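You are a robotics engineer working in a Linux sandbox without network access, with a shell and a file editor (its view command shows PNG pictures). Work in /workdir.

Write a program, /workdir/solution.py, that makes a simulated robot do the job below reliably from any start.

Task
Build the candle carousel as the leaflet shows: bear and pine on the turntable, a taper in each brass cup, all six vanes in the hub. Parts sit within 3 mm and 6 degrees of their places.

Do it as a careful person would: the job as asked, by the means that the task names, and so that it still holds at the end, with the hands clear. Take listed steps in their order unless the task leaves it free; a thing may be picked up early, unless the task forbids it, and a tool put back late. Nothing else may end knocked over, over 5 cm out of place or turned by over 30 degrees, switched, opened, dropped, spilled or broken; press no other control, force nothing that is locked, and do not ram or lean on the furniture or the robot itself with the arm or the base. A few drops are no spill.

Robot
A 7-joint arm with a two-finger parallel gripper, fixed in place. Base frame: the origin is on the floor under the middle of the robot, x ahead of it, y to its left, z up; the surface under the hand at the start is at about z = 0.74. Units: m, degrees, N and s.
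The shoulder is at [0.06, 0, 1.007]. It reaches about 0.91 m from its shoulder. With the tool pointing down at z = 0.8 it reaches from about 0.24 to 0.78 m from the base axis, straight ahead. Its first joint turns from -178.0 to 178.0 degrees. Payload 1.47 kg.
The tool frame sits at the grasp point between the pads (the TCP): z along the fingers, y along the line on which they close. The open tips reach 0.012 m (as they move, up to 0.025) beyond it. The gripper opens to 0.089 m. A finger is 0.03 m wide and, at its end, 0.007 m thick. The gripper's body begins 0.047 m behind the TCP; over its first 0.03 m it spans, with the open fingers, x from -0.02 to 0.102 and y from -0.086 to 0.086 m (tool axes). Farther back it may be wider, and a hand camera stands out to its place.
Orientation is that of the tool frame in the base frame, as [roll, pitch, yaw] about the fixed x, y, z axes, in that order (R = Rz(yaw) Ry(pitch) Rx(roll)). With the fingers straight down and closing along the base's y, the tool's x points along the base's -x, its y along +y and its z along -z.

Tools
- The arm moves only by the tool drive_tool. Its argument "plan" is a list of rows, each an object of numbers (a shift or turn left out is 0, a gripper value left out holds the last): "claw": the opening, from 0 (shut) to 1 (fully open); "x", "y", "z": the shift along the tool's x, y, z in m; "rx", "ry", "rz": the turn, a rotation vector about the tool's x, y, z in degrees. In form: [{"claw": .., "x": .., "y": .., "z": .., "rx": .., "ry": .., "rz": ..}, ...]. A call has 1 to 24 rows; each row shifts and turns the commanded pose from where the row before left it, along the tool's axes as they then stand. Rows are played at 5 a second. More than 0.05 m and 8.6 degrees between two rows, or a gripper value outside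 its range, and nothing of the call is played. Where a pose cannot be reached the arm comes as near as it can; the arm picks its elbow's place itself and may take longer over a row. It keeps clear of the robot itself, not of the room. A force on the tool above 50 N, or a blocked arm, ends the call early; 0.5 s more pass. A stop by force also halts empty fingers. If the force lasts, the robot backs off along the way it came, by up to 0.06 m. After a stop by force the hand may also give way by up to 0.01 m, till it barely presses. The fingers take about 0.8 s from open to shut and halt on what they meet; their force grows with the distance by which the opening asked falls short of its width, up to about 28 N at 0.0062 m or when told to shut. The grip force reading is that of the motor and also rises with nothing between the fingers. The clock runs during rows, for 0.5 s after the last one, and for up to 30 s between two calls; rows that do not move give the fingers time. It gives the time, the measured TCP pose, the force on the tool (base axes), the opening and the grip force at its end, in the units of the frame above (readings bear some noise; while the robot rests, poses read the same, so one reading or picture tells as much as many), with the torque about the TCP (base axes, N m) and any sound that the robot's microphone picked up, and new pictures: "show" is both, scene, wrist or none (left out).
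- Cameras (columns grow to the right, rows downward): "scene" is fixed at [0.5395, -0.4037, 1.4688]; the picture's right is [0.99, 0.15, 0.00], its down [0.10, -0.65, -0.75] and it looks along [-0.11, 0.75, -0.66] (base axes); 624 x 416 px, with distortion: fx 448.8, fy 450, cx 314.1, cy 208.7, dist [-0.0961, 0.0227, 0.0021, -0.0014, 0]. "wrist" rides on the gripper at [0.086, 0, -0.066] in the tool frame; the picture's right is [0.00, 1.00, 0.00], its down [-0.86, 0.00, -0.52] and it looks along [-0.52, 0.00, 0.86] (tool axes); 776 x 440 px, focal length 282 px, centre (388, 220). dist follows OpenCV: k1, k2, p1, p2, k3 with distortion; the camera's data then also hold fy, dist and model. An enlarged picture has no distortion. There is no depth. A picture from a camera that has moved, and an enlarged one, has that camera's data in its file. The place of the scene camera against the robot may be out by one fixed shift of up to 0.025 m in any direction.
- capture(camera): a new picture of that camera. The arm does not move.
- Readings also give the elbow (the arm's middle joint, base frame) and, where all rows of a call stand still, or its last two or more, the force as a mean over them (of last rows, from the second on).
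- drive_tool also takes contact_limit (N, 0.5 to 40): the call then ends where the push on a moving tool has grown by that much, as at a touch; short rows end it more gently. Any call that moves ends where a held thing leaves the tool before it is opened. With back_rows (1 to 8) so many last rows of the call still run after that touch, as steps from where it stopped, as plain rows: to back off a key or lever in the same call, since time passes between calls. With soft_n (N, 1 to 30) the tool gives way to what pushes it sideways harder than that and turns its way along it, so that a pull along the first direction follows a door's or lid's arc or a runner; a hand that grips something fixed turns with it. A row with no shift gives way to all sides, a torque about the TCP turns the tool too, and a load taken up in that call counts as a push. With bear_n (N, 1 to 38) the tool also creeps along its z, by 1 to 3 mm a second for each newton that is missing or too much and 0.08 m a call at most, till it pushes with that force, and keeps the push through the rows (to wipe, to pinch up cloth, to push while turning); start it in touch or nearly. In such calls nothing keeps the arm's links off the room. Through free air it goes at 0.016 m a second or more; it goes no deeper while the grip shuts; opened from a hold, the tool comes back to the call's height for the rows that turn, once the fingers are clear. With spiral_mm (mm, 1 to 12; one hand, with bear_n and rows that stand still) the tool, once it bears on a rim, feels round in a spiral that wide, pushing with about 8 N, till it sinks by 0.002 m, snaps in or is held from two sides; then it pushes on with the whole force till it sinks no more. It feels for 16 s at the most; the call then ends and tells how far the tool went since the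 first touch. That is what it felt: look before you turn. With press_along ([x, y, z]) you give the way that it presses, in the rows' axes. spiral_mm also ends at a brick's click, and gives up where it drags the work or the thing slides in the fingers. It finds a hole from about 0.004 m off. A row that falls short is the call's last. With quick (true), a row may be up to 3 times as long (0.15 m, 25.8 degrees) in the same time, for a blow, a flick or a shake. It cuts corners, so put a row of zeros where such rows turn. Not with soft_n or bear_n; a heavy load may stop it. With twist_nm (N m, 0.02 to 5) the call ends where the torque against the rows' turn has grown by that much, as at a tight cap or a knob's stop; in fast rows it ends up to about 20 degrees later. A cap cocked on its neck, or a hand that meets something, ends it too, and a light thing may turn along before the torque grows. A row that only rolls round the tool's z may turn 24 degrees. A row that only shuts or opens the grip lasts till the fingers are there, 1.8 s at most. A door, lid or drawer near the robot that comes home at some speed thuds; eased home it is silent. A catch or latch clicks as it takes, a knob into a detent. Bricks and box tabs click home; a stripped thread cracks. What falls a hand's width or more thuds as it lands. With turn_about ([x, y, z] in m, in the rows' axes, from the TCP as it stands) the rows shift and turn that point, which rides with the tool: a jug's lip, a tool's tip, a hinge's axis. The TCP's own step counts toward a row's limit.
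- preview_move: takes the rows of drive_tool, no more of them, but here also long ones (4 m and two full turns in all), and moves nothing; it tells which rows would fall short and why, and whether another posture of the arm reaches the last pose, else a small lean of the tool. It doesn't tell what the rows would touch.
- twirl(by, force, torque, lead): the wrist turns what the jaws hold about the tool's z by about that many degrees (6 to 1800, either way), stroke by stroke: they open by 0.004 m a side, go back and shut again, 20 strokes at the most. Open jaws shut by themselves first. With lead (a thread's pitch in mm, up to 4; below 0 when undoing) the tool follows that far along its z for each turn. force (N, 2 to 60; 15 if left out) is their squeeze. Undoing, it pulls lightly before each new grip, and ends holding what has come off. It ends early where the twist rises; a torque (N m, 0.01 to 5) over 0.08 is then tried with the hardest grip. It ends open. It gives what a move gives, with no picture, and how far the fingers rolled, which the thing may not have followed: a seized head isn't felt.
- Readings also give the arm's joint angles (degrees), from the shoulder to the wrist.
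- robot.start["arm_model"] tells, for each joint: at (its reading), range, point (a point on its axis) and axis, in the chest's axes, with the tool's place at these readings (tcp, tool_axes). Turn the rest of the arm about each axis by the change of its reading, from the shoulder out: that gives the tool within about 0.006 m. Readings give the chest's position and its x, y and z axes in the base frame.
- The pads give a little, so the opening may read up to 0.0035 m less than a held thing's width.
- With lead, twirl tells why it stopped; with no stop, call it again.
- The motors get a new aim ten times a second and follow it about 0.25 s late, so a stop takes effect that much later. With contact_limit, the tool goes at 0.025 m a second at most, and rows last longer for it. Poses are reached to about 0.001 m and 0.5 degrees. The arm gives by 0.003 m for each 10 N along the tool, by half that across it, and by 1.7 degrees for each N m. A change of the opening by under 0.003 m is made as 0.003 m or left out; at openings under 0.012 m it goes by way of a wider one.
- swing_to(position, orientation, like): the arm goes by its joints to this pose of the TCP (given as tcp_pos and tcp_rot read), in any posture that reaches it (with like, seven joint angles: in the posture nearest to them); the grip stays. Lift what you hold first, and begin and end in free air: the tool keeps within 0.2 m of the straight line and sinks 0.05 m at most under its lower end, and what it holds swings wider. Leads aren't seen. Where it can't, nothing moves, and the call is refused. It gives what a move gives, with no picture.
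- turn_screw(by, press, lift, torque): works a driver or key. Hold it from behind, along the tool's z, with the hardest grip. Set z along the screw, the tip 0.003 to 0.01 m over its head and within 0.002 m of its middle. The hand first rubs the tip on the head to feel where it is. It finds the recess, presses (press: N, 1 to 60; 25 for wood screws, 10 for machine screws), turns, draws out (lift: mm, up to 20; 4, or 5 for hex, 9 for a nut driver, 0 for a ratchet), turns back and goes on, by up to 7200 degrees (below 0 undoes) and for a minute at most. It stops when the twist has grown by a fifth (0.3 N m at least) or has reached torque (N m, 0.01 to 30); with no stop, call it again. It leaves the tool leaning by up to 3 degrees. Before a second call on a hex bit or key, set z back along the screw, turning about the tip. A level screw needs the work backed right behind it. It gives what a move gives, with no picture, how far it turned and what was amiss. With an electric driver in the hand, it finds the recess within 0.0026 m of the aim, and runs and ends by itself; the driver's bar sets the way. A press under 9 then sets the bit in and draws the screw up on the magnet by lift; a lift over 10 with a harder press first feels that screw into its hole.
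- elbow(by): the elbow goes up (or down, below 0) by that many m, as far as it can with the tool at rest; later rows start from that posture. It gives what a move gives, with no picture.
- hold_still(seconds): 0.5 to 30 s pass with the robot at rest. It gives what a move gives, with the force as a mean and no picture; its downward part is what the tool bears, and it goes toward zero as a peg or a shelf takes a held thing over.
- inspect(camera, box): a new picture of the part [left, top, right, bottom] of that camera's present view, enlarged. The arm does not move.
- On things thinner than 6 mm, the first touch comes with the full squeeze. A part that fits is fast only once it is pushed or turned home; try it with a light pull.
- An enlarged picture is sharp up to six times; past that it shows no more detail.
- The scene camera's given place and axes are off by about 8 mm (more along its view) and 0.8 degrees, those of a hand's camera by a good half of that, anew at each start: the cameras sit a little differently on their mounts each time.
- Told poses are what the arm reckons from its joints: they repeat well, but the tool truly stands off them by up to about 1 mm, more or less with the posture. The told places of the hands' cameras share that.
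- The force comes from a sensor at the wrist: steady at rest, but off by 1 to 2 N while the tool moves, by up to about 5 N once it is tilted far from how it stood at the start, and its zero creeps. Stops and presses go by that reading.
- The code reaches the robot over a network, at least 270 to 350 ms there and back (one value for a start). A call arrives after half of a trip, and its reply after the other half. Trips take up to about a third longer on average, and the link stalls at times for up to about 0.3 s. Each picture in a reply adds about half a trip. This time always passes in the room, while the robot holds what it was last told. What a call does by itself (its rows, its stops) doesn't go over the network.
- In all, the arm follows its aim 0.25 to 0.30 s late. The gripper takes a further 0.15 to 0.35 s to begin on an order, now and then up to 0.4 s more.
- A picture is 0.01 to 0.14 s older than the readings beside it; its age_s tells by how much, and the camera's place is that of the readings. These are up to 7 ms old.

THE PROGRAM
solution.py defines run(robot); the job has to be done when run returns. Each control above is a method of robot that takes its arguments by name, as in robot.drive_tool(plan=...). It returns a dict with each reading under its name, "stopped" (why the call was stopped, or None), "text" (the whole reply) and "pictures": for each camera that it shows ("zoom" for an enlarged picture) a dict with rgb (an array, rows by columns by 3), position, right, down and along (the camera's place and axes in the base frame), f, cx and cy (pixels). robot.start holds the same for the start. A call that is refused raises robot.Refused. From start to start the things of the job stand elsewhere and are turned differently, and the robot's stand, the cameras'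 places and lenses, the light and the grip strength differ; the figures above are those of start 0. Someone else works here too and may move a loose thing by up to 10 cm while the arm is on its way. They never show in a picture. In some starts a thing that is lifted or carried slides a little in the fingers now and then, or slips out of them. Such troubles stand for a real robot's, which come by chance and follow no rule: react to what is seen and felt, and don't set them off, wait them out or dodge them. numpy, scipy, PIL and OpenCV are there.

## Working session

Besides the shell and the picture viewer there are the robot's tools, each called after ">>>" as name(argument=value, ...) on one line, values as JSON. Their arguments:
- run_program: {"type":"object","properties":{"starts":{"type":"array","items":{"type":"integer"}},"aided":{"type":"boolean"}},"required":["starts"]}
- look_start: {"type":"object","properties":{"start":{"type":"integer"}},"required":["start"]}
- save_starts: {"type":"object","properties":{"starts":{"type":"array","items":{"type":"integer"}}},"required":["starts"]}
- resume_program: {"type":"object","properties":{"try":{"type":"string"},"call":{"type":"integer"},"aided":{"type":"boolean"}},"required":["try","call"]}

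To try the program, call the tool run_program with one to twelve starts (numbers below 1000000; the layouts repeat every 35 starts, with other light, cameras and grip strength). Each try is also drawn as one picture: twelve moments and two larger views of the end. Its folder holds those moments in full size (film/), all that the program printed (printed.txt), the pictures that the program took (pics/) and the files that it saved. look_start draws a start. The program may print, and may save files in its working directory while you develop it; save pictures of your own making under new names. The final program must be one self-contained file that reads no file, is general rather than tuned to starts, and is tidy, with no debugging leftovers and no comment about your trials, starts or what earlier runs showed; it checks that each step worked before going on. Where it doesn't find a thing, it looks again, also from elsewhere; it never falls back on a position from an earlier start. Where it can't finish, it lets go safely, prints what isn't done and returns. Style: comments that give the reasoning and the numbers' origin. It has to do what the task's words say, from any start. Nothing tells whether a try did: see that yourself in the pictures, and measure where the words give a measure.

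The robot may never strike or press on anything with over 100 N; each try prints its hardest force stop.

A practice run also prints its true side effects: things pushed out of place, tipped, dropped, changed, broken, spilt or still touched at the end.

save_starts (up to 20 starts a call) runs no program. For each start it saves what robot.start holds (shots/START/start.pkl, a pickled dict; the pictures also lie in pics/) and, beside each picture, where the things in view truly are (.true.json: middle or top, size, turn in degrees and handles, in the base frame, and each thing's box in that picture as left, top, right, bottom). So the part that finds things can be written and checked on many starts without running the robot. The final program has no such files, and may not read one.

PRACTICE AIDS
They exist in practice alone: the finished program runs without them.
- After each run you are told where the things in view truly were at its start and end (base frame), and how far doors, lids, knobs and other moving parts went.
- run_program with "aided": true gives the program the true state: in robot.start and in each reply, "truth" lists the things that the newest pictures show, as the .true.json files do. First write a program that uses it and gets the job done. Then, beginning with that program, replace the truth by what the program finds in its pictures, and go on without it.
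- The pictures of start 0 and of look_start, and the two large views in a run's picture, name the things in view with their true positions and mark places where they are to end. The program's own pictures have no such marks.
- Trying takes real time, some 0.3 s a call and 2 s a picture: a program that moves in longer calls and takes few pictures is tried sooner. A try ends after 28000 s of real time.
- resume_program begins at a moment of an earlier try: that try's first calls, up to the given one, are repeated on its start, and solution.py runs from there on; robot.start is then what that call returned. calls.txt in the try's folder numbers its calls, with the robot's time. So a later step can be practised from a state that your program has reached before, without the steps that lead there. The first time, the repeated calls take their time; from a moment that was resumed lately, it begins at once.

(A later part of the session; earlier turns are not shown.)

```bash
cd /workdir && cat src/50_vision.py
```

```text
# ---------------------------------------------------------------------------
# Pictures, and fitting a shape's edges to them
# ---------------------------------------------------------------------------

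# Each colour's range in log(red / green), log(blue / green) and log(green), counted from the
# table's own green: that takes out the camera's colour cast and most of its exposure.
HUES = {"table": ((-0.13, 0.16), (-0.15, 0.10), (-1.6, 0.8)),
        "wood": ((0.22, 0.75), (-0.52, 0.00), (-1.6, 9)),
        "red": ((0.50, 9), (-0.05, 9), (-9, 9)),
        "amber": ((0.10, 1.10), (-9, -0.45), (-9, 9)),
        "green": ((-9, -0.13), (-9, 0.2), (-9, 0.2)),
        "black": ((0.08, 0.44), (0.00, 0.60), (-9, -0.05)),
        "white": ((0.10, 0.33), (0.07, 0.32), (0.0, 9)),
        "steel": ((-9, 9), (-9, 9), (-9, 9))}
# These show no edge against the black fingers.
DARK = [COLOURS.index("green"), COLOURS.index("black")]
HUE_RANGES = np.array([HUES[name] for name in COLOURS], np.float32)


def hues(rgb):
    logs = np.log(np.maximum(rgb, 0) + np.float32(6))
    return np.stack([logs[..., 0] - logs[..., 1], logs[..., 2] - logs[..., 1], logs[..., 1]], -1)


class Lens:
    """What is learnt about the hand camera: its true seat, and how it shows the table."""

    def __init__(self):
        self.correction, self.table_hue = np.eye(4), np.zeros(3, np.float32)

    def learn_hue(self, views):
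        samples = np.vstack([hues(view.blurred(1.0)[::4, ::4]).reshape(-1, 3) for view in views])
        self.table_hue = np.median(samples[(samples[:, :2] < -0.05).all(1)], axis=0)

    def likeness(self, rgb, colour):
        """From 0 to 1: how well the pixels match the colour (an index, or one for each row)."""
        hue, ranges = hues(rgb) - self.table_hue, HUE_RANGES[colour]
        inside = np.minimum(hue - ranges[..., 0], ranges[..., 1] - hue) / (0.08, 0.08, 0.3)
        return np.clip(inside.min(-1) + 0.5, 0, 1).astype(np.float32)


@functools.lru_cache(64)
def hand_shape(opening_mm):
    """The part of the hand that its camera can see, a little enlarged away from the grip."""
    boxes = hand_boxes(opening_mm * MM)[:6] + MM * np.array([(-0.7, 0, 0), (0.7, 0.7, 0.7)])
    boxes[:, 0, 2] = np.maximum(boxes[:, 0, 2], -70 * MM)
    shape = Shape("black")
    for corners in box_corners(boxes):
        shape.add_solid(corners / MM)
    return shape.done(0)


def hidden(points, eye, bodies):
    behind = np.zeros(len(points), bool)
    for shape, T in bodies:
        behind |= shape.hides(apply(inv(T), points), apply(inv(T), eye))
    return behind


class View:
    """One picture of the hand camera. own holds the (shape, pose) of the hand and its load."""

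    def __init__(self, picture, opening, lens):
        self.rgb, self.f, self.lens = picture["rgb"], picture["f"], lens
        self.centre = np.array([picture["cx"], picture["cy"]]) - 0.5
        self.size = np.array(self.rgb.shape[1::-1])
        axes = np.transpose([picture["right"], picture["down"], picture["along"]])
        self.told = pose(Rotation.from_matrix(axes).as_matrix(), picture["position"])
        self.tool = self.told @ inv(MOUNT)
        self.own = [(hand_shape(round(opening / MM * 2) / 2), self.tool)]
        self.cache = {}

    @property
    def camera(self):
        return self.told @ self.lens.correction

    def project(self, points):
        """Pixels and depths of points in the base frame."""
        X = apply(inv(self.camera), points)
        return X[..., :2] / np.maximum(X[..., 2:], 1e-3) * self.f + self.centre, X[..., 2]

    def shows(self, points, border=3):
        pixels, depth = self.project(points)
        return (depth > 0.02) & ((pixels > border) & (pixels < self.size - 1 - border)).all(-1)

    def blurred(self, sigma):
        """Blurred by the nearest power of two; kept as bytes to spare memory."""
        sigma = 2.0 ** round(np.log2(sigma))
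        if sigma not in self.cache:
            self.cache[sigma] = cv2.GaussianBlur(self.rgb, (0, 0), 0.8 * sigma)
        return self.cache[sigma].astype(np.float32)

    def colour_map(self, colour):
        if colour not in self.cache:
            likeness = self.lens.likeness(self.blurred(1.0), COLOURS.index(colour))
            self.cache[colour] = (255 * likeness).astype(np.uint8)
        return self.cache[colour]

    def cover(self, bodies):
        """A mask of the pixels that these (shape, pose) pairs take up."""
        mask = np.zeros(self.size[::-1], np.uint8)
        for shape, T in bodies:
            for hull in shape.hulls:
                pixels, depth = self.project(apply(T, hull))
                if depth.min() > 0.005:
                    cv2.fillConvexPoly(mask, cv2.convexHull(pixels.round().astype(np.int32)), 1)
        return cv2.dilate(mask, np.ones((3, 3), np.uint8))

    def beside_fingers(self, points):
        """Which points show within 5 mm of the fingers, which are 110 mm from the camera."""
        if not len(points):
            return np.zeros(0, bool)
        if "fingers" not in self.cache:
            away = cv2.distanceTransform(1 - self.cover(self.own[:1]), cv2.DIST_L2, 3)
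            self.cache["fingers"] = away < self.f * 5 / 110
        return self.cache["fingers"][tuple(self.project(points)[0][:, ::-1].round().astype(int).T)]

    def lines(self, bodies):
        """Sharp edges other than those of the hand and of these (shape, pose) pairs: for each
        of their pixels, that pixel and one a step along the edge (homogeneous)."""
        logs = np.log(self.blurred(1.0) + 20)
        dx, dy = (cv2.Sobel(logs, -1, *order) for order in ((1, 0), (0, 1)))
        # An edge starts at a step of a fifth in brightness, and goes on down to a tenth.
        marks = cv2.Canny((1000 * dx).astype(np.int16), (1000 * dy).astype(np.int16), 300, 600,
                          L2gradient=True)
        marks[cv2.dilate(self.cover(self.own), np.ones((5, 5))) > 0] = 0
        for shape, T in bodies:
            pixels, depth = self.project(apply(T, shape.edges[:, :6].reshape(-1, 2, 3)))
            cv2.polylines(marks, pixels[depth.min(1) > 0.02].round().astype(np.int32), False, 0, 3)
        rows, columns = np.nonzero(marks)
        normal = np.angle(((dx + 1j * dy)[rows, columns] ** 2).sum(1)) / 2
        pixels = np.c_[columns, rows, np.ones(len(rows))]
        return np.stack([pixels, pixels + np.c_[-np.sin(normal), np.cos(normal), 0 * rows]], 1)

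    def hidden(self, points, bodies):
        """Which points lie behind the hand or behind these (shape, pose) pairs."""
        return hidden(points, self.camera[:3, 3], [*self.own, *bodies])


class Edges:
    """Points along a shape's visible edges in one view, each matched to an edge in the picture.

    offset is how far (m, at the point's depth) the picture's edge lies along the normal.
    """

    def __init__(self, shape, T, view, reach, others=(), most=260):
        self.view = view
        self.sample(shape, T, others, most)
        self.count = len(self.points)
        if self.count:
            self.match(reach)

    def sample(self, shape, T, others, most):
        view, E = self.view, shape.edges
        eye = apply(inv(T), view.camera[:3, 3])
        sight = unit(eye - E[:, :3])
        facing = np.c_[(sight * E[:, 6:9]).sum(1), (sight * E[:, 9:12]).sum(1)]
        (a, depth), (b, far_depth) = (view.project(apply(T, E[:, k:k + 3])) for k in (0, 3))
        outline = (facing[:, 0] > 0) != (facing[:, 1] > 0)
        # A crease counts only where both its faces are some pixels wide.
        crease = (E[:, 14] == 0) & ((facing * E[:, 12:14]).min(1) * view.f > 3.5 * depth)
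        framed = ((np.maximum(a, b) > 0) & (np.minimum(a, b) < view.size)).all(1)
        length = np.linalg.norm(b - a, axis=1) * ((outline | crease) & framed)
        ends = np.cumsum(length * (np.minimum(depth, far_depth) > 0.02))
        spacing = max(3.0, ends[-1] / most)
        along = np.arange(spacing / 2, ends[-1], spacing)
        e = np.searchsorted(ends, along)
        own = E[e, 3:6] + (E[e, :3] - E[e, 3:6]) * ((ends[e] - along) / length[e])[:, None]
        points = apply(T, own)
        keep = view.shows(points) & ~shape.hides(own, eye)
        keep[keep] = ~view.hidden(points[keep], others)
        dark = keep & np.isin(E[e, 15], DARK)
        keep[dark] = ~view.beside_fingers(points[dark])
        e, self.points = e[keep], points[keep]
        self.pixels, self.depth = view.project(self.points)
        self.outline, self.colour = outline[e], E[e, 15].astype(int)
        normal = unit(b - a)[e][:, ::-1] * (1, -1)
        outward = view.project(apply(T, own[keep] + MM * (E[e, 6:9] + E[e, 9:12])))[0] - self.pixels
        self.normal = np.where((normal * outward).sum(1, keepdims=True) < 0, -normal, normal)
        self.share = keep.sum() / max(len(keep), 1)

    def match(self, reach):
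        view, rows = self.view, np.arange(self.count)
        scale = self.depth / view.f
        reach = max(reach / np.median(scale), 2.0)
        step = max(0.5, reach / 10)
        ruler, image = np.arange(-16, 17) * step, view.blurred(max(step, 1.0))
        profile = 0
        for aside in (-1.5, 0, 1.5):
            start = self.pixels + self.normal[:, ::-1] * (1, -1) * aside * max(step, 1.0)
            grid = (start[:, None] + self.normal[:, None] * ruler[:, None]).astype(np.float32)
            profile = profile + cv2.remap(image, grid[..., 0], grid[..., 1], cv2.INTER_CUBIC,
                                          borderMode=cv2.BORDER_REPLICATE) / 3
        slope = np.linalg.norm(profile[:, 4:-2] - profile[:, 2:-4], axis=2)
        before, middle, after = slope[:, :-2], slope[:, 1:-1], slope[:, 2:]
        contrast = middle / min(step, 1.0) / (profile[:, 4:-4].mean(2) + 30)
        strength = contrast ** 2 / (contrast ** 2 + 0.07 ** 2)
        # An outline is best where the part's colour ends; a crease has that colour on both sides.
        own = view.lens.likeness(profile, self.colour[:, None])
        inner, outer = (own[:, :-8] + own[:, 1:-7]) / 2, (own[:, 8:] + own[:, 7:-1]) / 2
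        fitting = inner * np.where(self.outline[:, None], 1 - 0.6 * outer, 0.4 + 0.6 * outer)
        merit = ((middle > before) & (middle >= after)) * strength * (0.15 + fitting)
        merit *= np.exp(-0.5 * (ruler[4:-4] / (0.7 * reach)) ** 2)
        best = merit.argmax(1)
        a, b, c = before[rows, best], middle[rows, best], after[rows, best]
        peak = np.clip(0.5 * (a - c) / np.minimum(a - 2 * b + c, -1e-6), -0.5, 0.5)
        self.offset = (ruler[4:-4][best] + peak * step) * scale
        self.quality = (merit.max(1) > 0) * strength[rows, best] * (0.3 + 0.7 * inner[rows, best])
        self.importance = np.where(self.outline, 1.0, 0.4)
        # What a view can be off by: the model's sizes, the camera's seat, a part of a pixel.
        self.noise = 0.15 * MM + 0.0015 * np.median(self.depth) + 0.3 * np.median(scale)

    def gradient(self):
        """How the offset's aim changes as a point moves (base frame)."""
        slant = (self.normal * (self.pixels - self.view.centre)).sum(1) / self.view.f
        return np.c_[self.normal, -slant] @ self.view.camera[:3, :3].T

    def weight(self):
        """The errors within a view go together, so it counts as a dozen measurements at most."""
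        return self.quality * self.importance * 12 / max(self.count, 40) / self.noise ** 2

    def support(self):
        """How much of the edges is borne out by the picture, and how much there is in all."""
        close = np.exp(-0.5 * (self.offset / (0.7 * self.noise)) ** 2)
        part = self.importance * self.share / self.count
        return np.array([(part * close * self.quality).sum(), part.sum()])


def robust_step(J, offset, weight, noise, reach, stiffness, pull):
    """Least squares with a prior; offsets far from the bulk count less in each round."""
    step = np.zeros(J.shape[1])
    for width in (1.0, 0.7, 0.5, 0.35, 0.25):
        misfit = (offset - J @ step) / np.maximum(width * reach, 0.6 * noise)
        w = weight / (1 + misfit ** 2) ** 2
        step = np.linalg.solve(J.T @ (J * w[:, None]) + stiffness,
                               J.T @ (w * offset) + stiffness @ pull)
    return step


def stiffness_of(sigma, pivot=np.eye(4)):
    """The prior's weights from its spreads, three in mm and three in degrees. These hold at
    and along the pivot, a frame that is given from the thing's origin."""
    spread = np.r_[np.array(sigma[:3]) * MM, np.radians(sigma[3:])]
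    carry = np.eye(6)
    carry[:3, 3:] = np.cross(np.eye(3), pivot[:3, 3]).T
    carry = np.kron(np.eye(2), pivot[:3, :3].T) @ carry
    return carry.T @ np.diag(spread ** -2.0) @ carry


def offset_to(T, goal):
    return np.r_[goal[:3, 3] - T[:3, 3], turn_vector(goal[:3, :3] @ T[:3, :3].T)]


# Spreads of a pose's prior: shifts in mm, turns in degrees.
STANDING = (15, 15, 0.6, 0.15, 0.15, 25)
ON_END = (15, 15, 5, 3, 3, 25)
FREE = (15, 15, 12, 30, 30, 30)
IN_SEAT = (2, 2, 2, 3, 3, 4)
UNMOVED = (0.5, 0.5, 0.5, 0.3, 0.3, 0.3)
# How far (mm) edges are looked for in each round of a fit.
FROM_AFAR, NEARBY = (9, 6, 4, 2.5, 1.5, 1), (3, 2, 1.2, 0.8)

Fit = collections.namedtuple("Fit", "pose support seen")


def fit(shape, prior, views, sigma=STANDING, reaches=FROM_AFAR, others=(), pivot=None):
    """Move the shape till its edges lie on those in the pictures.

    support is the share of its edges that the pictures bear out; seen counts the views,
    each by the share of the edges that it shows.
    """
    T = prior
    stiffness = stiffness_of(sigma, np.eye(4) if pivot is None else shift(*-T[:3, 3]) @ pivot)
    for reach in (*reaches, None):
        found = [Edges(shape, T, view, (reach or 1) * MM, others) for view in views]
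        found = [edges for edges in found if edges.count >= 6]
        if not found:
            return Fit(T, 0.0, 0.0)
        if reach is None:
            borne_out, total = sum(edges.support() for edges in found)
            return Fit(T, borne_out / total, sum(edges.share for edges in found))
        G = np.vstack([edges.gradient() for edges in found])
        arm = np.vstack([edges.points for edges in found]) - T[:3, 3]
        T = nudge(T, robust_step(
            np.c_[G, np.cross(arm, G)], np.concatenate([edges.offset for edges in found]),
            np.concatenate([edges.weight() for edges in found]),
            np.concatenate([np.full(edges.count, edges.noise) for edges in found]),
            reach * MM, stiffness, offset_to(T, prior)))


def calibrate(lens, shape, T, views, others=(), reaches=(12, 12, *FROM_AFAR)):
    """Fit the camera's seat together with a standing thing of known size; gives its pose.

    The seat is given as off by about 5 mm and half a degree. Views with the hand turned
    differently tell it from the thing's place.
    """
    stiffness = stiffness_of(STANDING)
    stiffness = np.block([[stiffness, 0 * stiffness],
                          [0 * stiffness, stiffness_of((6, 6, 6, 0.8, 0.8, 0.8))]])
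    prior = T
    for reach in (*reaches, 1):
        found = [Edges(shape, T, view, reach * MM, others, 500) for view in views]
        found = [edges for edges in found if edges.count >= 6]
        if not found:
            break
        rows = []
        for edges in found:
            G, camera = edges.gradient(), edges.view.camera
            seen = G @ camera[:3, :3]
            rows.append(np.c_[G, np.cross(edges.points - T[:3, 3], G), -seen,
                              -np.cross(apply(inv(camera), edges.points), seen)])
        step = robust_step(
            np.vstack(rows), np.concatenate([edges.offset for edges in found]),
            np.concatenate([4 * edges.weight() for edges in found]),
            np.concatenate([np.full(edges.count, edges.noise) for edges in found]), reach * MM,
            stiffness, np.r_[offset_to(T, prior), -offset_to(np.eye(4), lens.correction)])
        T, lens.correction = nudge(T, step[:6]), lens.correction @ nudge(np.eye(4), step[6:])
    return T


# ---------------------------------------------------------------------------
# Searching the table for a kind of thing
# ---------------------------------------------------------------------------

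CELL, STOREY = 3 * MM, 6 * MM


def beyond(outline, points):
    """How far points lie outside the table's edges; below 0 within."""
    return (points[..., :2] @ outline[:, :2].T + outline[:, 2]).max(-1)


def some(rows, count):
    return rows[np.linspace(0, len(rows) - 1, min(len(rows), count)).astype(int)]


Template = collections.namedtuple("Template", "within colours outside rim normals")


@functools.lru_cache(None)
def template(kind, rest):
    """Points on and in the thing with their colours, points just outside its outline from
    above, and points of that outline with the doubled angles of their normals."""
    shape, T = kind.shape, kind.rests[rest]
    cloud = apply(T, shape.cloud)
    cell = max(CELL, shape.radius / 28)
    index = np.round(cloud[:, :2] / cell).astype(int)
    low = index.min(0) - 4
    top = np.full(index.max(0) - low + 5, -1)
    order = np.argsort(cloud[:, 2])
    top[tuple((index[order] - low).T)] = order
    filled = top >= 0
    inner = ndimage.binary_erosion(ndimage.binary_closing(filled))
    on, deep = some(top[inner & filled], 50), some(np.arange(len(cloud)), 30)
    away, nearest = ndimage.distance_transform_edt(~filled, return_indices=True)
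    ring = (away > 1) & (away <= 2)
    outside = np.c_[(np.argwhere(ring) + low) * cell, cloud[top[tuple(nearest[:, ring])], 2]]
    dx, dy = np.gradient(ndimage.gaussian_filter(filled * 1.0, 1.2))
    return Template(np.r_[cloud[on], apply(T, shape.core[deep])], shape.cloud_colours[np.r_[on, deep]],
                    some(outside, 45), some(cloud[top[filled & ~inner]], 70),
                    some(2 * np.arctan2(dy, dx)[filled & ~inner], 70))


class TopView:
    """Several pictures laid onto level planes (storeys) over a square of the table.

    A point of a thing has that thing's colour in every picture, and a point of its outline
    lies on an edge, so a pose is scored by looking its template up at the points' own heights.
    """

    def __init__(self, views, centre, half):
        self.views, self.low = views, np.array(centre[:2]) - half
        self.count = int(2 * half / CELL)
        self.clear = [1 - view.cover(view.own) for view in views]
        self.lasting = {}
        self.explain([])

    def explain(self, bodies):
        """Name the (shape, pose) pairs that are known, so that they are not found again."""
        self.bodies, self.passing = bodies, {}
        self.covered = [view.cover(bodies) for view in self.views]

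    def to_pixels(self, view, storey):
        """The homography from (column, row) of a storey's cells to the view's pixels."""
        M = inv(view.camera) @ shift(*self.low, TABLE + storey * STOREY)
        H = np.array([[view.f, 0, view.centre[0]], [0, view.f, view.centre[1]], [0, 0, 1]])
        return H @ np.c_[M[:3, 1] * CELL, M[:3, 0] * CELL, M[:3, 3]]

    def layer(self, name, storey):
        """The number of pictures that show a cell ("clear"), or the share of them in which it has
        a colour, is "known", or has a colour and is not known ("new" and the colour)."""
        store = self.passing if name == "known" or name.startswith("new ") else self.lasting
        if (name, storey) not in store:
            total, steps = 0, np.arange(self.count, dtype=np.float32)
            for view, clear, covered in zip(self.views, self.clear, self.covered):
                image = (1 if name == "clear" else covered if name == "known"
                         else view.colour_map(name.split()[-1]) / np.float32(255))
                image = (image * clear * (1 - covered * ("new" in name))).astype(np.float32)
                H = self.to_pixels(view, storey)
                ahead = H[2, 0] * steps + H[2, 1] * steps[:, None] + H[2, 2] > 0.02
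                total += ahead * cv2.warpPerspective(image, H, ahead.shape,
                                                     flags=cv2.INTER_LINEAR | cv2.WARP_INVERSE_MAP)
            store[name, storey] = total if name == "clear" else total / self.witnesses(storey)
        return store[name, storey]

    def witnesses(self, storey):
        return np.maximum(self.layer("clear", storey), 1)

    def new_share(self, colour, storey):
        """Like the colour's layer, but pictures with a known thing in the way have no say."""
        return self.layer("new " + colour, storey) / np.maximum(1 - self.layer("known", storey), 0.3)

    def edge_layer(self, storey):
        """Edges that no known thing explains: complex numbers with their normals' doubled angles."""
        if "lines" not in self.passing:
            self.passing["lines"] = [view.lines(self.bodies) for view in self.views]
        if ("edges", storey) not in self.passing:
            total = 0
            for view, lines in zip(self.views, self.passing["lines"]):
                flat = lines @ np.linalg.inv(self.to_pixels(view, storey)).T
                flat = flat[..., 1::-1] / flat[..., 2:]
                flat = flat[((flat > 0) & (flat < self.count - 1)).all((1, 2))]
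                along = (flat[:, 1] - flat[:, 0]) @ (1, 1j)
                grid = np.zeros((self.count, self.count), np.complex64)
                np.add.at(grid, tuple(flat[:, 0].round().astype(int).T), -along ** 2 / np.abs(along))
                # Spread over a cell to each side, a lone line comes to a strength of about 1.
                grid = 2.5 * ndimage.gaussian_filter(grid, 0.9, truncate=2)
                total += grid / np.maximum(np.abs(grid), 1)
            self.passing["edges", storey] = total / self.witnesses(storey)
        return self.passing["edges", storey]

    def table_outline(self):
        """The four edges of the largest green patch's rectangle, as outward line equations."""
        green = ndimage.binary_opening(self.layer("table", 0) > 0.5, np.ones((3, 3)))
        labels, _ = ndimage.label(ndimage.binary_closing(green, np.ones((5, 5))))
        largest = np.argmax(np.bincount(labels.ravel())[1:]) + 1
        places = np.argwhere(labels == largest) * CELL + self.low
        return ConvexHull(cv2.boxPoints(cv2.minAreaRect(places.astype(np.float32)))).equations

    def strangers(self, outline):
        """Columns of points, 90 mm high, where something unknown stands on the table."""
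        odd = np.ones((self.count, self.count), bool)
        for storey in (0, 2):
            odd &= self.layer("table", storey) + self.layer("known", storey) < 0.25
            odd &= self.layer("clear", storey) > 2
        places = np.argwhere(ndimage.binary_opening(odd, np.ones((6, 6)))[::2, ::2])
        places = places * 2 * CELL + self.low
        places = places[beyond(outline, places) < -0.015]
        return np.vstack([level(places, TABLE + z * MM) for z in range(0, 91, 10)])

    def search(self, kind, outline, rests=(0,), heights=(0,), most=6, by_edges=False):
        """The likeliest poses, best first, with their scores (1 at the most)."""
        finds = []
        for rest, height in itertools.product(rests, heights):
            finds += self.scan(kind, rest, height, outline, most, by_edges)
        kept = []
        for score, T in sorted(finds, key=lambda find: -find[0]):
            if len(kept) < most and not any(alike(kind, T, other, 0.3 * kind.shape.radius, 25)
                                            for _, other in kept):
                kept.append((score, T))
        return kept

    def probes(self, form, height, by_edges):
        """(point, layer, weight) for a template; a complex weight turns with the thing."""
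        def storey(point):
            index = round((point[2] + height) / STOREY)
            return index if index <= 8 else index // 3 * 3 + 1

        # One picture that shows another colour clears a cell, hence the powers.
        @functools.lru_cache(None)
        def body(colour, index):
            if by_edges:
                return 0.4 * self.layer(colour, index) ** 2
            return self.new_share(colour, index) ** 2 + 0.3 * self.layer("known", index) ** 4

        main = COLOURS[np.bincount(form.colours).argmax()]
        beside = functools.lru_cache(None)(lambda index: self.new_share(main, index) ** 4)
        probes = [(point, body(COLOURS[colour], storey(point)), 1 / len(form.within))
                  for point, colour in zip(form.within, form.colours)]
        if by_edges:
            return probes + [(point, self.edge_layer(storey(point)), np.exp(-1j * normal) / len(form.rim))
                             for point, normal in zip(form.rim, form.normals)]
        return probes + [(point, beside(storey(point)), -0.8 / len(form.outside))
                         for point in form.outside]

    def scan(self, kind, rest, height, outline, most, by_edges):
        form = template(kind, rest)
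        points, layers, weights = zip(*self.probes(form, height, by_edges))
        points = np.array(points)
        # The thing's middle can only be near cells that suit some of the points around it.
        middle = np.median(form.within, axis=0)
        central = np.argsort(np.linalg.norm(form.within - middle, axis=1))[:8]
        suits = np.mean([layers[k] for k in central], axis=0)
        # The base's middle may be hidden by the turntable.
        suits = ndimage.maximum_filter(suits, 65 if kind is BASE else 7)
        cells = np.argwhere(suits > (0.2 if by_edges else 0.35))
        stride = 1 + int(kind.shape.radius / 0.11)
        cells = cells[(beyond(outline, cells * CELL + self.low) < 0.02) & (cells % stride == 0).all(1)]
        if not len(cells):
            return []
        flat, finds = cells @ (self.count, 1), []
        for yaw in np.arange(0, 360 if rest else kind.period or 1, 6 if kind.shape.radius > 0.05 else 12):
            hops = np.round(apply(rot("z", yaw), points - middle)[:, :2] / CELL).astype(int)
            spin = np.exp(-2j * np.radians(yaw))
            score = sum((layer.take(flat + hop, mode="clip")
                         * (weight * spin if isinstance(weight, complex) else weight)).real
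                        for layer, weight, hop in zip(layers, weights, hops @ (self.count, 1)))
            for _ in range(min(most, 8)):
                cell = cells[score.argmax()]
                finds.append((float(score.max()), shift(*(cell * CELL + self.low), TABLE + height)
                              @ rot("z", yaw) @ shift(*-middle[:2]) @ kind.rests[rest]))
                score[np.abs(cells - cell).max(1) * CELL < 0.4 * kind.shape.radius] = -9
        return [find for find in finds if find[0] > (0.1 if kind is BASE else 0.25)]


def alike(kind, A, B, distance, angle):
    """Whether two poses agree that closely, allowing for the kind's symmetry."""
    if np.linalg.norm(apply(A, kind.shape.centre) - apply(B, kind.shape.centre)) > distance:
        return False
    change = inv(A) @ B
    spin = wrap(heading(change), kind.period) if kind.period else 0
    return lean(change) < angle and abs(spin) < angle
```

```bash
cd /workdir && cat src/70_planning.py
```

```text
# ---------------------------------------------------------------------------
# Grasps, and room for the hand
# ---------------------------------------------------------------------------

GAP = 4 * MM        # between an open pad and the part: the looks are good to about 1 mm
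STANDOFF = 45 * MM  # how far the hand stands back from a grasp, along its fingers
# Added to the hand's boxes when planning; the fingers are measured closely, the body roughly.
PADDING = MM * np.array([0, 0.5, 1.5, 2, 2, 2, 5, 6, 6, 6, 10])[:, None, None] * [[-1], [1]]

# tool is the tool's pose in the part's frame; a grasp that is not firm only serves to move a
# part to where it can be taken better.
Grasp = collections.namedtuple("Grasp", "tool width cost firm")
DOWNWARD = rot("x", 180)


def padded_boxes(opening):
    boxes = hand_boxes(opening)
    return np.where(boxes == 0, 0, boxes + PADDING)


def pinches(centre, frames, width, pitches, depths, sides=(0,), cost=0.0, firm=True):
    """Grasps that close along each frame's y on a point of the part (mm).

    The fingers come along the frame's z, pitched about y. depths tell how far their tips go
    past the point, the best first, and sides how far it lies off the middle of the pads.
    """
    for frame, pitch, depth, side in itertools.product(frames, pitches, depths, sides):
        tool = (shift(*np.array(centre) * MM) @ frame @ rot("y", pitch)
                @ shift(side * MM, 0, depth * MM - fingertip(width * MM)))
        yield Grasp(tool, width * MM, cost + 0.08 * (depths[0] - depth) + 0.04 * abs(side), firm)


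def both_ways(frame=DOWNWARD):
    return [frame, frame @ rot("z", 180)]


def fan(*angles):
    return sorted({sign * angle for angle in angles for sign in (1, -1)}, key=abs)


def vane_grasps():
    # With the peg towards the camera, it and its socket are seen as it goes in.
    for frame, cost in zip(both_ways(), (1.5, 0.0)):
        for roll in fan(0, 8, 16, 24, 32):
            # The pads turn the shank flat from 10 degrees off; beyond, it jams on its corners.
            width = 7.8 * np.cos(np.radians(roll)) + 12 * abs(np.sin(np.radians(roll)))
            for x in (19, 24, 14):
                yield from pinches((x, 0, 6), [rot("x", roll) @ frame], width, fan(0, 8, 16, 28, 42),
                                   (3.5, 2, 0.5), cost=cost + abs(roll) / 12 + abs(19 - x) / 30,
                                   firm=abs(roll) < 10)
    for roll in fan(90, 100):
        yield from pinches((21, 0, 6), both_ways(rot("x", roll)), 12 + (abs(roll) > 90), fan(0, 20),
                           (3, 1.5), cost=2, firm=False)
    yield from pinches((0, 0, -7.5), both_ways(rot("z", 90)), 8, fan(0, 20, 40, 60), (5, 2),
                       (0, 7, -7), cost=3, firm=False)


def squared(tool):
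    """The same hold on a vane once the pads have turned its shank flat."""
    roll = wrap(np.degrees(np.arctan2(tool[2, 1], tool[1, 1])), 180)
    return shift(z=6 * MM) @ rot("x", -roll) @ shift(z=-6 * MM) @ tool


def all_grasps(kind):
    around = [spin @ DOWNWARD for spin in spins(20, 360)]
    edgewise, sides = both_ways(rot("z", 90) @ DOWNWARD), (0, 7, -7)
    if kind is TURNTABLE:
        yield from pinches((0, 0, 143), around, 10, fan(0, 15, 30, 45), (6.5, 3), sides)
        yield from pinches((0, 0, 95), around, 18, fan(50, 65, 80), (10,), cost=1)
    elif kind in (BEAR, PINE):
        # By the faces; one that has fallen on a face is taken by its widest points.
        middle, ends, width = {BEAR: ((-2, 0, 33), (3.7, 0, 29), 45.6),
                               PINE: ((0, 0, 34), (0, 0, 18.5), 38)}[kind]
        yield from pinches(middle, both_ways(), 8, fan(0, 15, 30, 40, 50, 60), (10, 5), sides)
        yield from pinches(ends, edgewise, width, fan(20, 35, 50, 65), (6, 3), sides, cost=12)
    elif kind is TAPER:
        yield from pinches((0, 0, 60), around, 18, fan(0, 15, 30, 45, 60), (10, 5), sides[:1])
    elif kind is HUB:
        yield from pinches((0, 0, 10), around, 56.4, fan(0, 15, 30, 45, 55, 65), (7, 3), sides)
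        yield from pinches((0, 0, 9), around, 56.4, fan(115, 135, 160), (4,), sides, 4, False)
    else:
        yield from vane_grasps()


def opened(grasp):
    return grasp.width + 2 * GAP


def hover_over(tool):
    """Where the hand waits for a last look: back along its fingers, and above the part."""
    return shift(z=0.02) @ tool @ shift(z=-STANDOFF)


def raised(rise, outward):
    """A shift up a part's way: straight for the 30 mm near its seat, and from there 25 mm outward,
    which keeps the hand off the turntable's shaft and collar."""
    return shift(*(rise * UP + outward * np.clip((rise - 0.03) / 2, 0, 0.025)))


@functools.lru_cache(None)
def grasps_of(kind):
    """The grasps in which the hand meets the part with its pads alone."""
    def fits(grasp):
        points = apply(inv(grasp.tool), kind.shape.cloud)
        points = points[points[:, 2] < 0.03]
        return (box_clearance(hand_boxes(grasp.width + 2.4 * MM), points).min() > 0.6 * MM
                and box_clearance(padded_boxes(opened(grasp))[2:], points).min() > 2 * MM)
    return [grasp for grasp in all_grasps(kind) if fits(grasp)]


class Space:
    """The room that the table and the things on it leave; never told as more than 40 mm."""

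    def __init__(self, scene, *but):
        clouds = [thing.cloud for thing in scene.things if thing not in but]
        self.cloud = np.vstack([*clouds, scene.strangers, [(0, 0, 0)]])
        self.tree = cKDTree(self.cloud)

    def for_hand(self, tool, opening):
        boxes, room = padded_boxes(opening), 0.04
        points = (self.cloud - tool[:3, 3]) @ tool[:3, :3]
        points = points[(points[:, 2] < 0.07) & (np.abs(points[:, 1]) < 0.13)
                        & (np.abs(points[:, 0] - 0.03) < 0.13)]
        # A thinned cloud narrows the search down to the points that can be the nearest.
        for stride, slack in ((16, 0.012), (1, 0)):
            if len(points):
                distance = box_clearance(boxes, points[::stride])
                room = min(room, distance.min())
                points = points[np.repeat(distance < room + slack + 0.02, stride)[:len(points)]]
        return min(room, apply(tool, box_corners(boxes))[..., 2].min() - TABLE)

    def for_points(self, points, radius=0.0):
        distance = self.tree.query(points, distance_upper_bound=radius + 0.04)[0].min()
        return min(distance - radius, points[:, 2].min() - radius - TABLE, 0.04)

    def for_grasp(self, tool, grasp, rise, outward):
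        """The least room as the open hand comes or goes along its fingers, and as the shut one
        comes from above or goes up."""
        moves = [(tool @ shift(z=-back), opened(grasp)) for back in (0, 0.012, 0.027, STANDOFF)]
        moves += [(raised(up, outward) @ tool, grasp.width) for up in np.arange(0, rise + 0.01, 0.018)]
        room = 1.0
        for T, opening in moves:
            room = min(room, self.for_hand(T, opening))
            if room < MM:
                break
        return room


# ---------------------------------------------------------------------------
# Choosing grasps, view points and ways
# ---------------------------------------------------------------------------

def posture_cost(joints, room):
    """Low for postures well within the joints' ranges, with elbow and forearm upright."""
    cost = 3 * np.clip(1 - room / 20, 0, 1) ** 2 + 0.3 * (joints[:, 2] ** 2 + joints[:, 4] ** 2)
    return np.where(room < 3, np.inf, cost)


def cheapest(costs, extra, patience):
    """The index for which costs + extra(index) is least, or None, and that sum. extra is never
    below 0 and takes long to work out, so the search ends once little is left to gain."""
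    choice, least = None, np.inf
    for count, index in enumerate(np.argsort(costs)[:patience]):
        if costs[index] + count / 200 >= least:
            break
        total = costs[index] + extra(index)
        if total < least:
            choice, least = index, total
    return choice, least


def lift_height(part):
    """Enough to draw a part out of whatever holds it, and to clear the low things around."""
    return 0.04 + part.kind.entry * (not part.standing)


# Where a part is to go: its pose, how far above that the way down has to be free, what the
# choice costs and, unless it is the bare table: the (parent, seat), the part's spin in the seat,
# and the direction away from the shaft.
Goal = collections.namedtuple("Goal", "pose rise cost home spin outward", defaults=(None, None, 0))
Plan = collections.namedtuple("Plan", "cost grasp goal")
NO_PLAN = Plan(np.inf, None, None)
# The cost of putting a part down and taking it anew; a plain, roomy plan costs 1 or 2.
DETOUR = 8
# How far (m) the farthest point of hand or load moves for a radian of each joint.
SWEEP = np.array([0.75, 0.75, 0.5, 0.55, 0.3, 0.35, 0.15])


class Planner:
    def __init__(self, arm, scene):
        self.arm, self.chain, self.scene = arm, arm.chain, scene
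        self.shunned = []  # tool poses at which something went wrong

    def bearing(self, point):
        """Azimuth and distance of a point from the shoulder."""
        x, y = point[:2] - self.chain.shoulder[:2]
        return np.degrees(np.arctan2(y, x)), np.hypot(x, y)

    def postures(self, tools):
        """Joints and costs for tool poses; fingers that point up or into the table are out."""
        joints, costs = np.zeros((len(tools), 7)), np.full(len(tools), np.inf)
        worth = (tools[:, 2, 2] < -0.25) & (tools[:, 2, 3] > TABLE)
        if worth.any():
            joints[worth], room = self.chain.inverse(tools[worth])
            costs[worth] = posture_cost(joints[worth], room) + 0.5 * (1 + tools[worth, 2, 2])
        for T in self.shunned:
            # Within 30 mm and 25 degrees; a turn's matrix has the trace 1 + 2 cos(angle).
            costs += 3 * ((np.linalg.norm(tools[:, :3, 3] - T[:3, 3], axis=1) < 0.03)
                          & ((tools[:, :3, :3] * T[:3, :3]).sum((1, 2)) > 2.81))
        return joints, costs

    def station_cost(self, space, tool, joints, grasp, rise, outward=0):
        """The cost of tight room around a grasp, and of the reach to the ends of its ways."""
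        room = space.for_grasp(tool, grasp, rise, outward)
        if room < MM or space.for_points(self.chain.link_spheres(joints[None])[0], 0.06) < 0.01:
            return np.inf
        ends = self.chain.inverse([hover_over(tool), raised(min(rise, 0.07), outward) @ tool], joints)
        return 6 * max(0, 1 - room / (6 * MM)) ** 2 + 0.3 * posture_cost(*ends).max()

    def transfer(self, part, grasps, goals):
        """The best grasp to take the part with, and the best goal to bring it to."""
        space, tools = Space(self.scene, part), np.array([grasp.tool for grasp in grasps])
        costs, held = np.array([grasp.cost for grasp in grasps]), part is self.arm.load
        if not held:
            taking, cost = self.postures(part.pose @ tools)
            costs = costs + cost
        pairs = list(itertools.product(np.flatnonzero(costs < np.inf), range(len(goals))))
        if not pairs:
            return NO_PLAN
        puts = np.array([goals[g].pose @ tools[k] for k, g in pairs])
        putting, cost = self.postures(puts)

        @functools.lru_cache(None)
        def take_cost(k):
            return 0 if held else self.station_cost(space, part.pose @ tools[k], taking[k], grasps[k],
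                                                    lift_height(part))

        def extra(index):
            k, g = pairs[index]
            if take_cost(k) == np.inf:
                return np.inf
            return take_cost(k) + self.station_cost(space, puts[index], putting[index], grasps[k],
                                                    goals[g].rise, goals[g].outward)

        index, cost = cheapest(cost + [costs[k] + goals[g].cost for k, g in pairs], extra, 6000)
        return NO_PLAN if index is None else Plan(cost, grasps[pairs[index][0]], goals[pairs[index][1]])

    def plan(self, part, to_seat=True):
        """Straight to a seat if that goes well, else to a place where the part is easier to take."""
        grasps = grasps_of(part.kind)
        if part is self.arm.load:
            # Only flat on its shank does a vane stay put in the fingers.
            firm = part.kind is not VANE or abs(part.local[1, 1]) > 0.99
            grasps = [Grasp(inv(part.local), self.arm.opening, 0.0, firm)]
        firm = [grasp for grasp in grasps if grasp.firm and to_seat]
        direct = self.transfer(part, firm, self.seat_goals(part.kind)) if firm else NO_PLAN
        if direct.cost < DETOUR:
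            return direct
        relay = self.transfer(part, grasps, self.table_goals(part))
        return direct if direct.cost < relay.cost + DETOUR else relay._replace(cost=relay.cost + DETOUR)

    def seat_goals(self, kind):
        """The places that the next part of this kind may take, in each turn that it may have."""
        homes, base = self.scene.open_seats(kind), self.scene.one(BASE)
        if kind is VANE:
            # As in the leaflet: every other socket first, so that the hub stays in balance.
            threes = [[home for home in homes if any(home[1] is seat for seat in SOCKETS[k::2])]
                      for k in (0, 1)]
            homes = next((three for three in threes if 0 < len(three) < 3), homes)
        top = max(thing.corners[:, 2].max() for thing in self.scene.family(base))
        step, goals = 30 if kind in (TURNTABLE, TAPER) else kind.period, []
        for (parent, seat), spin in itertools.product(homes, spins(step, 360)):
            T = parent.pose @ seat @ spin
            # With its rings to the arm's left and right, the turntable offers both alike.
            askew = wrap(heading(T) - self.bearing(T[:3, 3])[0] - 90, 180) * (kind is TURNTABLE)
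            rise = max(top - apply(T, kind.nose)[2], kind.entry) + 0.025
            outward = unit((T - parent.pose)[:3, 3] * (1, 1, 0)) * (kind in (BEAR, PINE, TAPER))
            goals.append(Goal(T, rise, (askew / 40) ** 2, (parent, seat), spin, outward))
        return goals

    def free_spots(self, part, count=3):
        """Places well within the table, at an easy reach and far from other things."""
        cloud = Space(self.scene, part).cloud
        x, y = np.meshgrid(*2 * [np.arange(-0.7, 0.7, 0.02)])
        reach, places = np.hypot(x, y).ravel(), np.c_[x.ravel(), y.ravel()] + self.chain.shoulder[:2]
        free = np.minimum(cKDTree(cloud[:, :2]).query(places)[0], -beyond(self.scene.outline, places))
        worth = np.minimum(free - part.kind.shape.radius, 0.06) - 2 * (reach - 0.45) ** 2
        worth[(free < part.kind.shape.radius + 0.01) | (reach < 0.3) | (reach > 0.68)] = -np.inf
        spots = []
        while len(spots) < count and worth.max() > -np.inf:
            spots.append((places[worth.argmax()], 20 * (0.06 - worth.max())))
            worth[np.linalg.norm(places - spots[-1][0], axis=1) < 0.08] = -np.inf
        return spots

    def table_goals(self, part):
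        """Places on the bare table. Best are those that leave the part on its usual side, and
        turned so that its usual grasp suits the arm."""
        kind, goals = part.kind, []
        landings = [(rest, 0 if index == 0 else 8) for index, rest in enumerate(kind.rests)]
        if kind is VANE:
            # Let go up to 26 degrees off its usual side, a vane falls onto that side.
            landings = [(kind.rests[0] @ rot("x", roll), abs(roll) / 20) for roll in fan(0, 13, 26)]
        lowest = [apply(landing, kind.shape.corners)[:, 2].min() for landing, _ in landings]
        if part is self.arm.load:
            # As a last resort it is put down as it hangs, with the fingers just clear of the table.
            hand = apply(self.arm.pose, box_corners(padded_boxes(self.arm.opening + 2 * GAP)))
            landings.append((pose(part.pose[:3, :3]), 16))
            lowest.append(min(hand[..., 2].min() - 3 * MM, part.corners[:, 2].min()) - part.pose[2, 3])
        usual = min(grasps_of(kind), key=lambda grasp: grasp.cost).tool
        for (place, spot_cost), spin in itertools.product(self.free_spots(part), spins(30, 360)):
            frame = shift(*place, TABLE) @ spin
            next_cost = min(self.postures((frame @ kind.rests[0] @ usual)[None])[1][0], 4)
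            for (landing, cost), z in zip(landings, lowest):
                T = frame @ shift(*-apply(landing, kind.shape.centre)[:2], -z) @ landing
                goals.append(Goal(T, 0.05, cost + spot_cost + 2 * next_cost))
        return goals

    def view_point(self, points, things, distance, earlier, turned=False):
        """A tool pose and its joints from which the camera sees the points (of these things) from
        a new side or, with turned, with the hand turned anew."""
        centre, tools, sights = (points.min(0) + points.max(0)) / 2, [], []
        rays = unit(np.array([(0, 0, 1), (0, -0.4, 1), (0.45, -0.2, 1), (-0.45, -0.2, 1)]))
        for yaw, tilt, ray, back in itertools.product(range(-150, 151, 30), (-10, 10, 30, 50), rays,
                                                      (distance, distance + 0.08)):
            T = pointing_down(self.bearing(centre)[0] + yaw, tilt)
            sights.append((T @ MOUNT)[:3, :3] @ ray)
            tools.append(shift(*(centre - back * sights[-1] - (T @ MOUNT)[:3, 3])) @ T)
        tools, sights = np.array(tools), np.array(sights)
        joints, costs = self.postures(tools)
        costs += 0.3 * np.abs(joints - self.arm.joints).max(1) + 2.5 * (1 + sights[:, 2])
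        costs[1::2] += 1
        for view in earlier:
            apart = np.arccos(np.clip(sights @ unit(centre - view.camera[:3, 3]), -1, 1))
            costs += 3 * np.clip(1 - apart / np.radians(40), 0, 1)
            costs += 4 * turned * np.clip(tools[:, :3, 0] @ view.tool[:3, 0], 0, 1)
        space, bodies, load = Space(self.scene), self.scene.bodies(*things), self.arm.load
        probes, hand = some(points, 30), hand_shape(round(self.arm.opening / MM))

        def extra(index):
            tool = tools[index]
            if self.room_at(space, joints[index:index + 1])[0] < 0.035:
                return np.inf
            own = [(hand, tool)] + ([(load.kind.shape, tool @ load.local)] if load else [])
            return 4 * hidden(probes, (tool @ MOUNT)[:3, 3], bodies + own).mean()

        index, _ = cheapest(costs, extra, 300)
        if index is None:
            raise Setback("there is no place to look from")
        return tools[index], joints[index]

    def room_at(self, space, joints):
        """The room for hand, forearm and load in each posture."""
        rooms, load = [], self.arm.load
        for tool, links in zip(self.chain.forward(joints)[0], self.chain.link_spheres(joints)):
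            rooms.append(min(space.for_hand(tool, self.arm.opening), space.for_points(links, 0.06)))
            if load:
                points = apply(tool @ load.local, some(load.kind.shape.cloud, 300))
                rooms[-1] = min(rooms[-1], space.for_points(points))
        return np.array(rooms)

    def above(self, joints, height):
        """A posture with the tool raised to that height, if it is lower: straight up or nearly
        where the reach allows that, else by leaning the whole arm back at the shoulder."""
        tool = self.chain.forward(joints[None])[0][0]
        if height < tool[2, 3] + 0.01:
            return []
        outward = unit((tool[:3, 3] - self.chain.shoulder) * (1, 1, 0))
        found, room = self.chain.inverse([shift(*(out * outward + (height - tool[2, 3]) * UP)) @ tool
                                          for out in (0, -0.03, 0.03, -0.06, 0.06)], joints)
        leaning = np.tile(joints, (60, 1))
        leaning[:, 1] = np.linspace(joints[1], self.chain.limits[1, 0], 60)
        leaning = leaning[self.chain.forward(leaning)[0][:, 2, 3] > height]
        return [*found[room > 1], *leaning][:1]

    def safe_height(self, start, end):
        """The tool's height for passing over all that someone might have pushed into its way."""
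        track, load = self.chain.forward(np.linspace(start, end, 12))[0], self.arm.load
        own = box_corners(hand_boxes(self.arm.opening)).reshape(-1, 3)
        own = np.r_[own, apply(load.local, load.kind.shape.corners)] if load else own
        # Within 0.2 m of the track: 0.1 for the push and 0.1 for the hand.
        near = cKDTree(track[:, :2, 3])
        tops = [thing.corners[:, 2].max() for thing in self.scene.things
                if thing.kind is not LEAFLET and near.query(thing.corners[:, :2])[0].min() < 0.2]
        return max(tops, default=TABLE) - (track[:, 2, :3] @ own.T).min() + 0.025

    def route(self, joints):
        """Postures to swing through: the lowest way up, over and down that is safe and keeps
        30 mm from everything, except near its ends. Low, since a part that slips falls least."""
        space, start = Space(self.scene), self.arm.joints
        ends = self.chain.forward(np.array([start, joints]))[0][:, :3, 3]
        end_rooms = self.room_at(space, np.array([start, joints]))
        best, most = None, -np.inf
        for height in self.safe_height(start, joints) + np.array([0, 0.05, 0.1, 0.16, 0.24, -0.06, -0.12]):
            way = [start, *self.above(start, height), *self.above(joints, height), joints]
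            steps = np.vstack([np.linspace(a, b, 2 + int((np.abs(b - a) * SWEEP).max() / 0.02))
                               for a, b in zip(way, way[1:])])
            away = np.linalg.norm(self.chain.forward(steps)[0][:, None, :3, 3] - ends, axis=2)
            wanted = np.minimum((0.7 * end_rooms + 0.1 * away).min(1), 0.03)
            spare = (self.room_at(space, steps) - wanted).min()
            if spare > most:
                best, most = way, spare
            if spare > -MM:
                break
        if most < -0.012:
            raise Setback("there is no free way for the arm")
        # swing_to keeps near the straight line, so a wide arc goes in pieces of 45 degrees.
        return [q for a, b in zip(best, best[1:])
                for q in np.linspace(a, b, 2 + int(abs(b[0] - a[0]) / np.radians(45)))[1:]]

    def travel(self, goal, joints=None):
        """Swing to a tool pose; without joints, in the posture that the plans count on."""
        if joints is None:
            (joints,), (room,) = self.chain.inverse(goal)
            if room < 0:
                raise Setback("the place is out of reach")
        way = self.route(joints)
        for q in way[:-1]:
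            self.arm.swing(self.chain.forward(q[None])[0][0], q)
        self.arm.swing(goal, joints)
```

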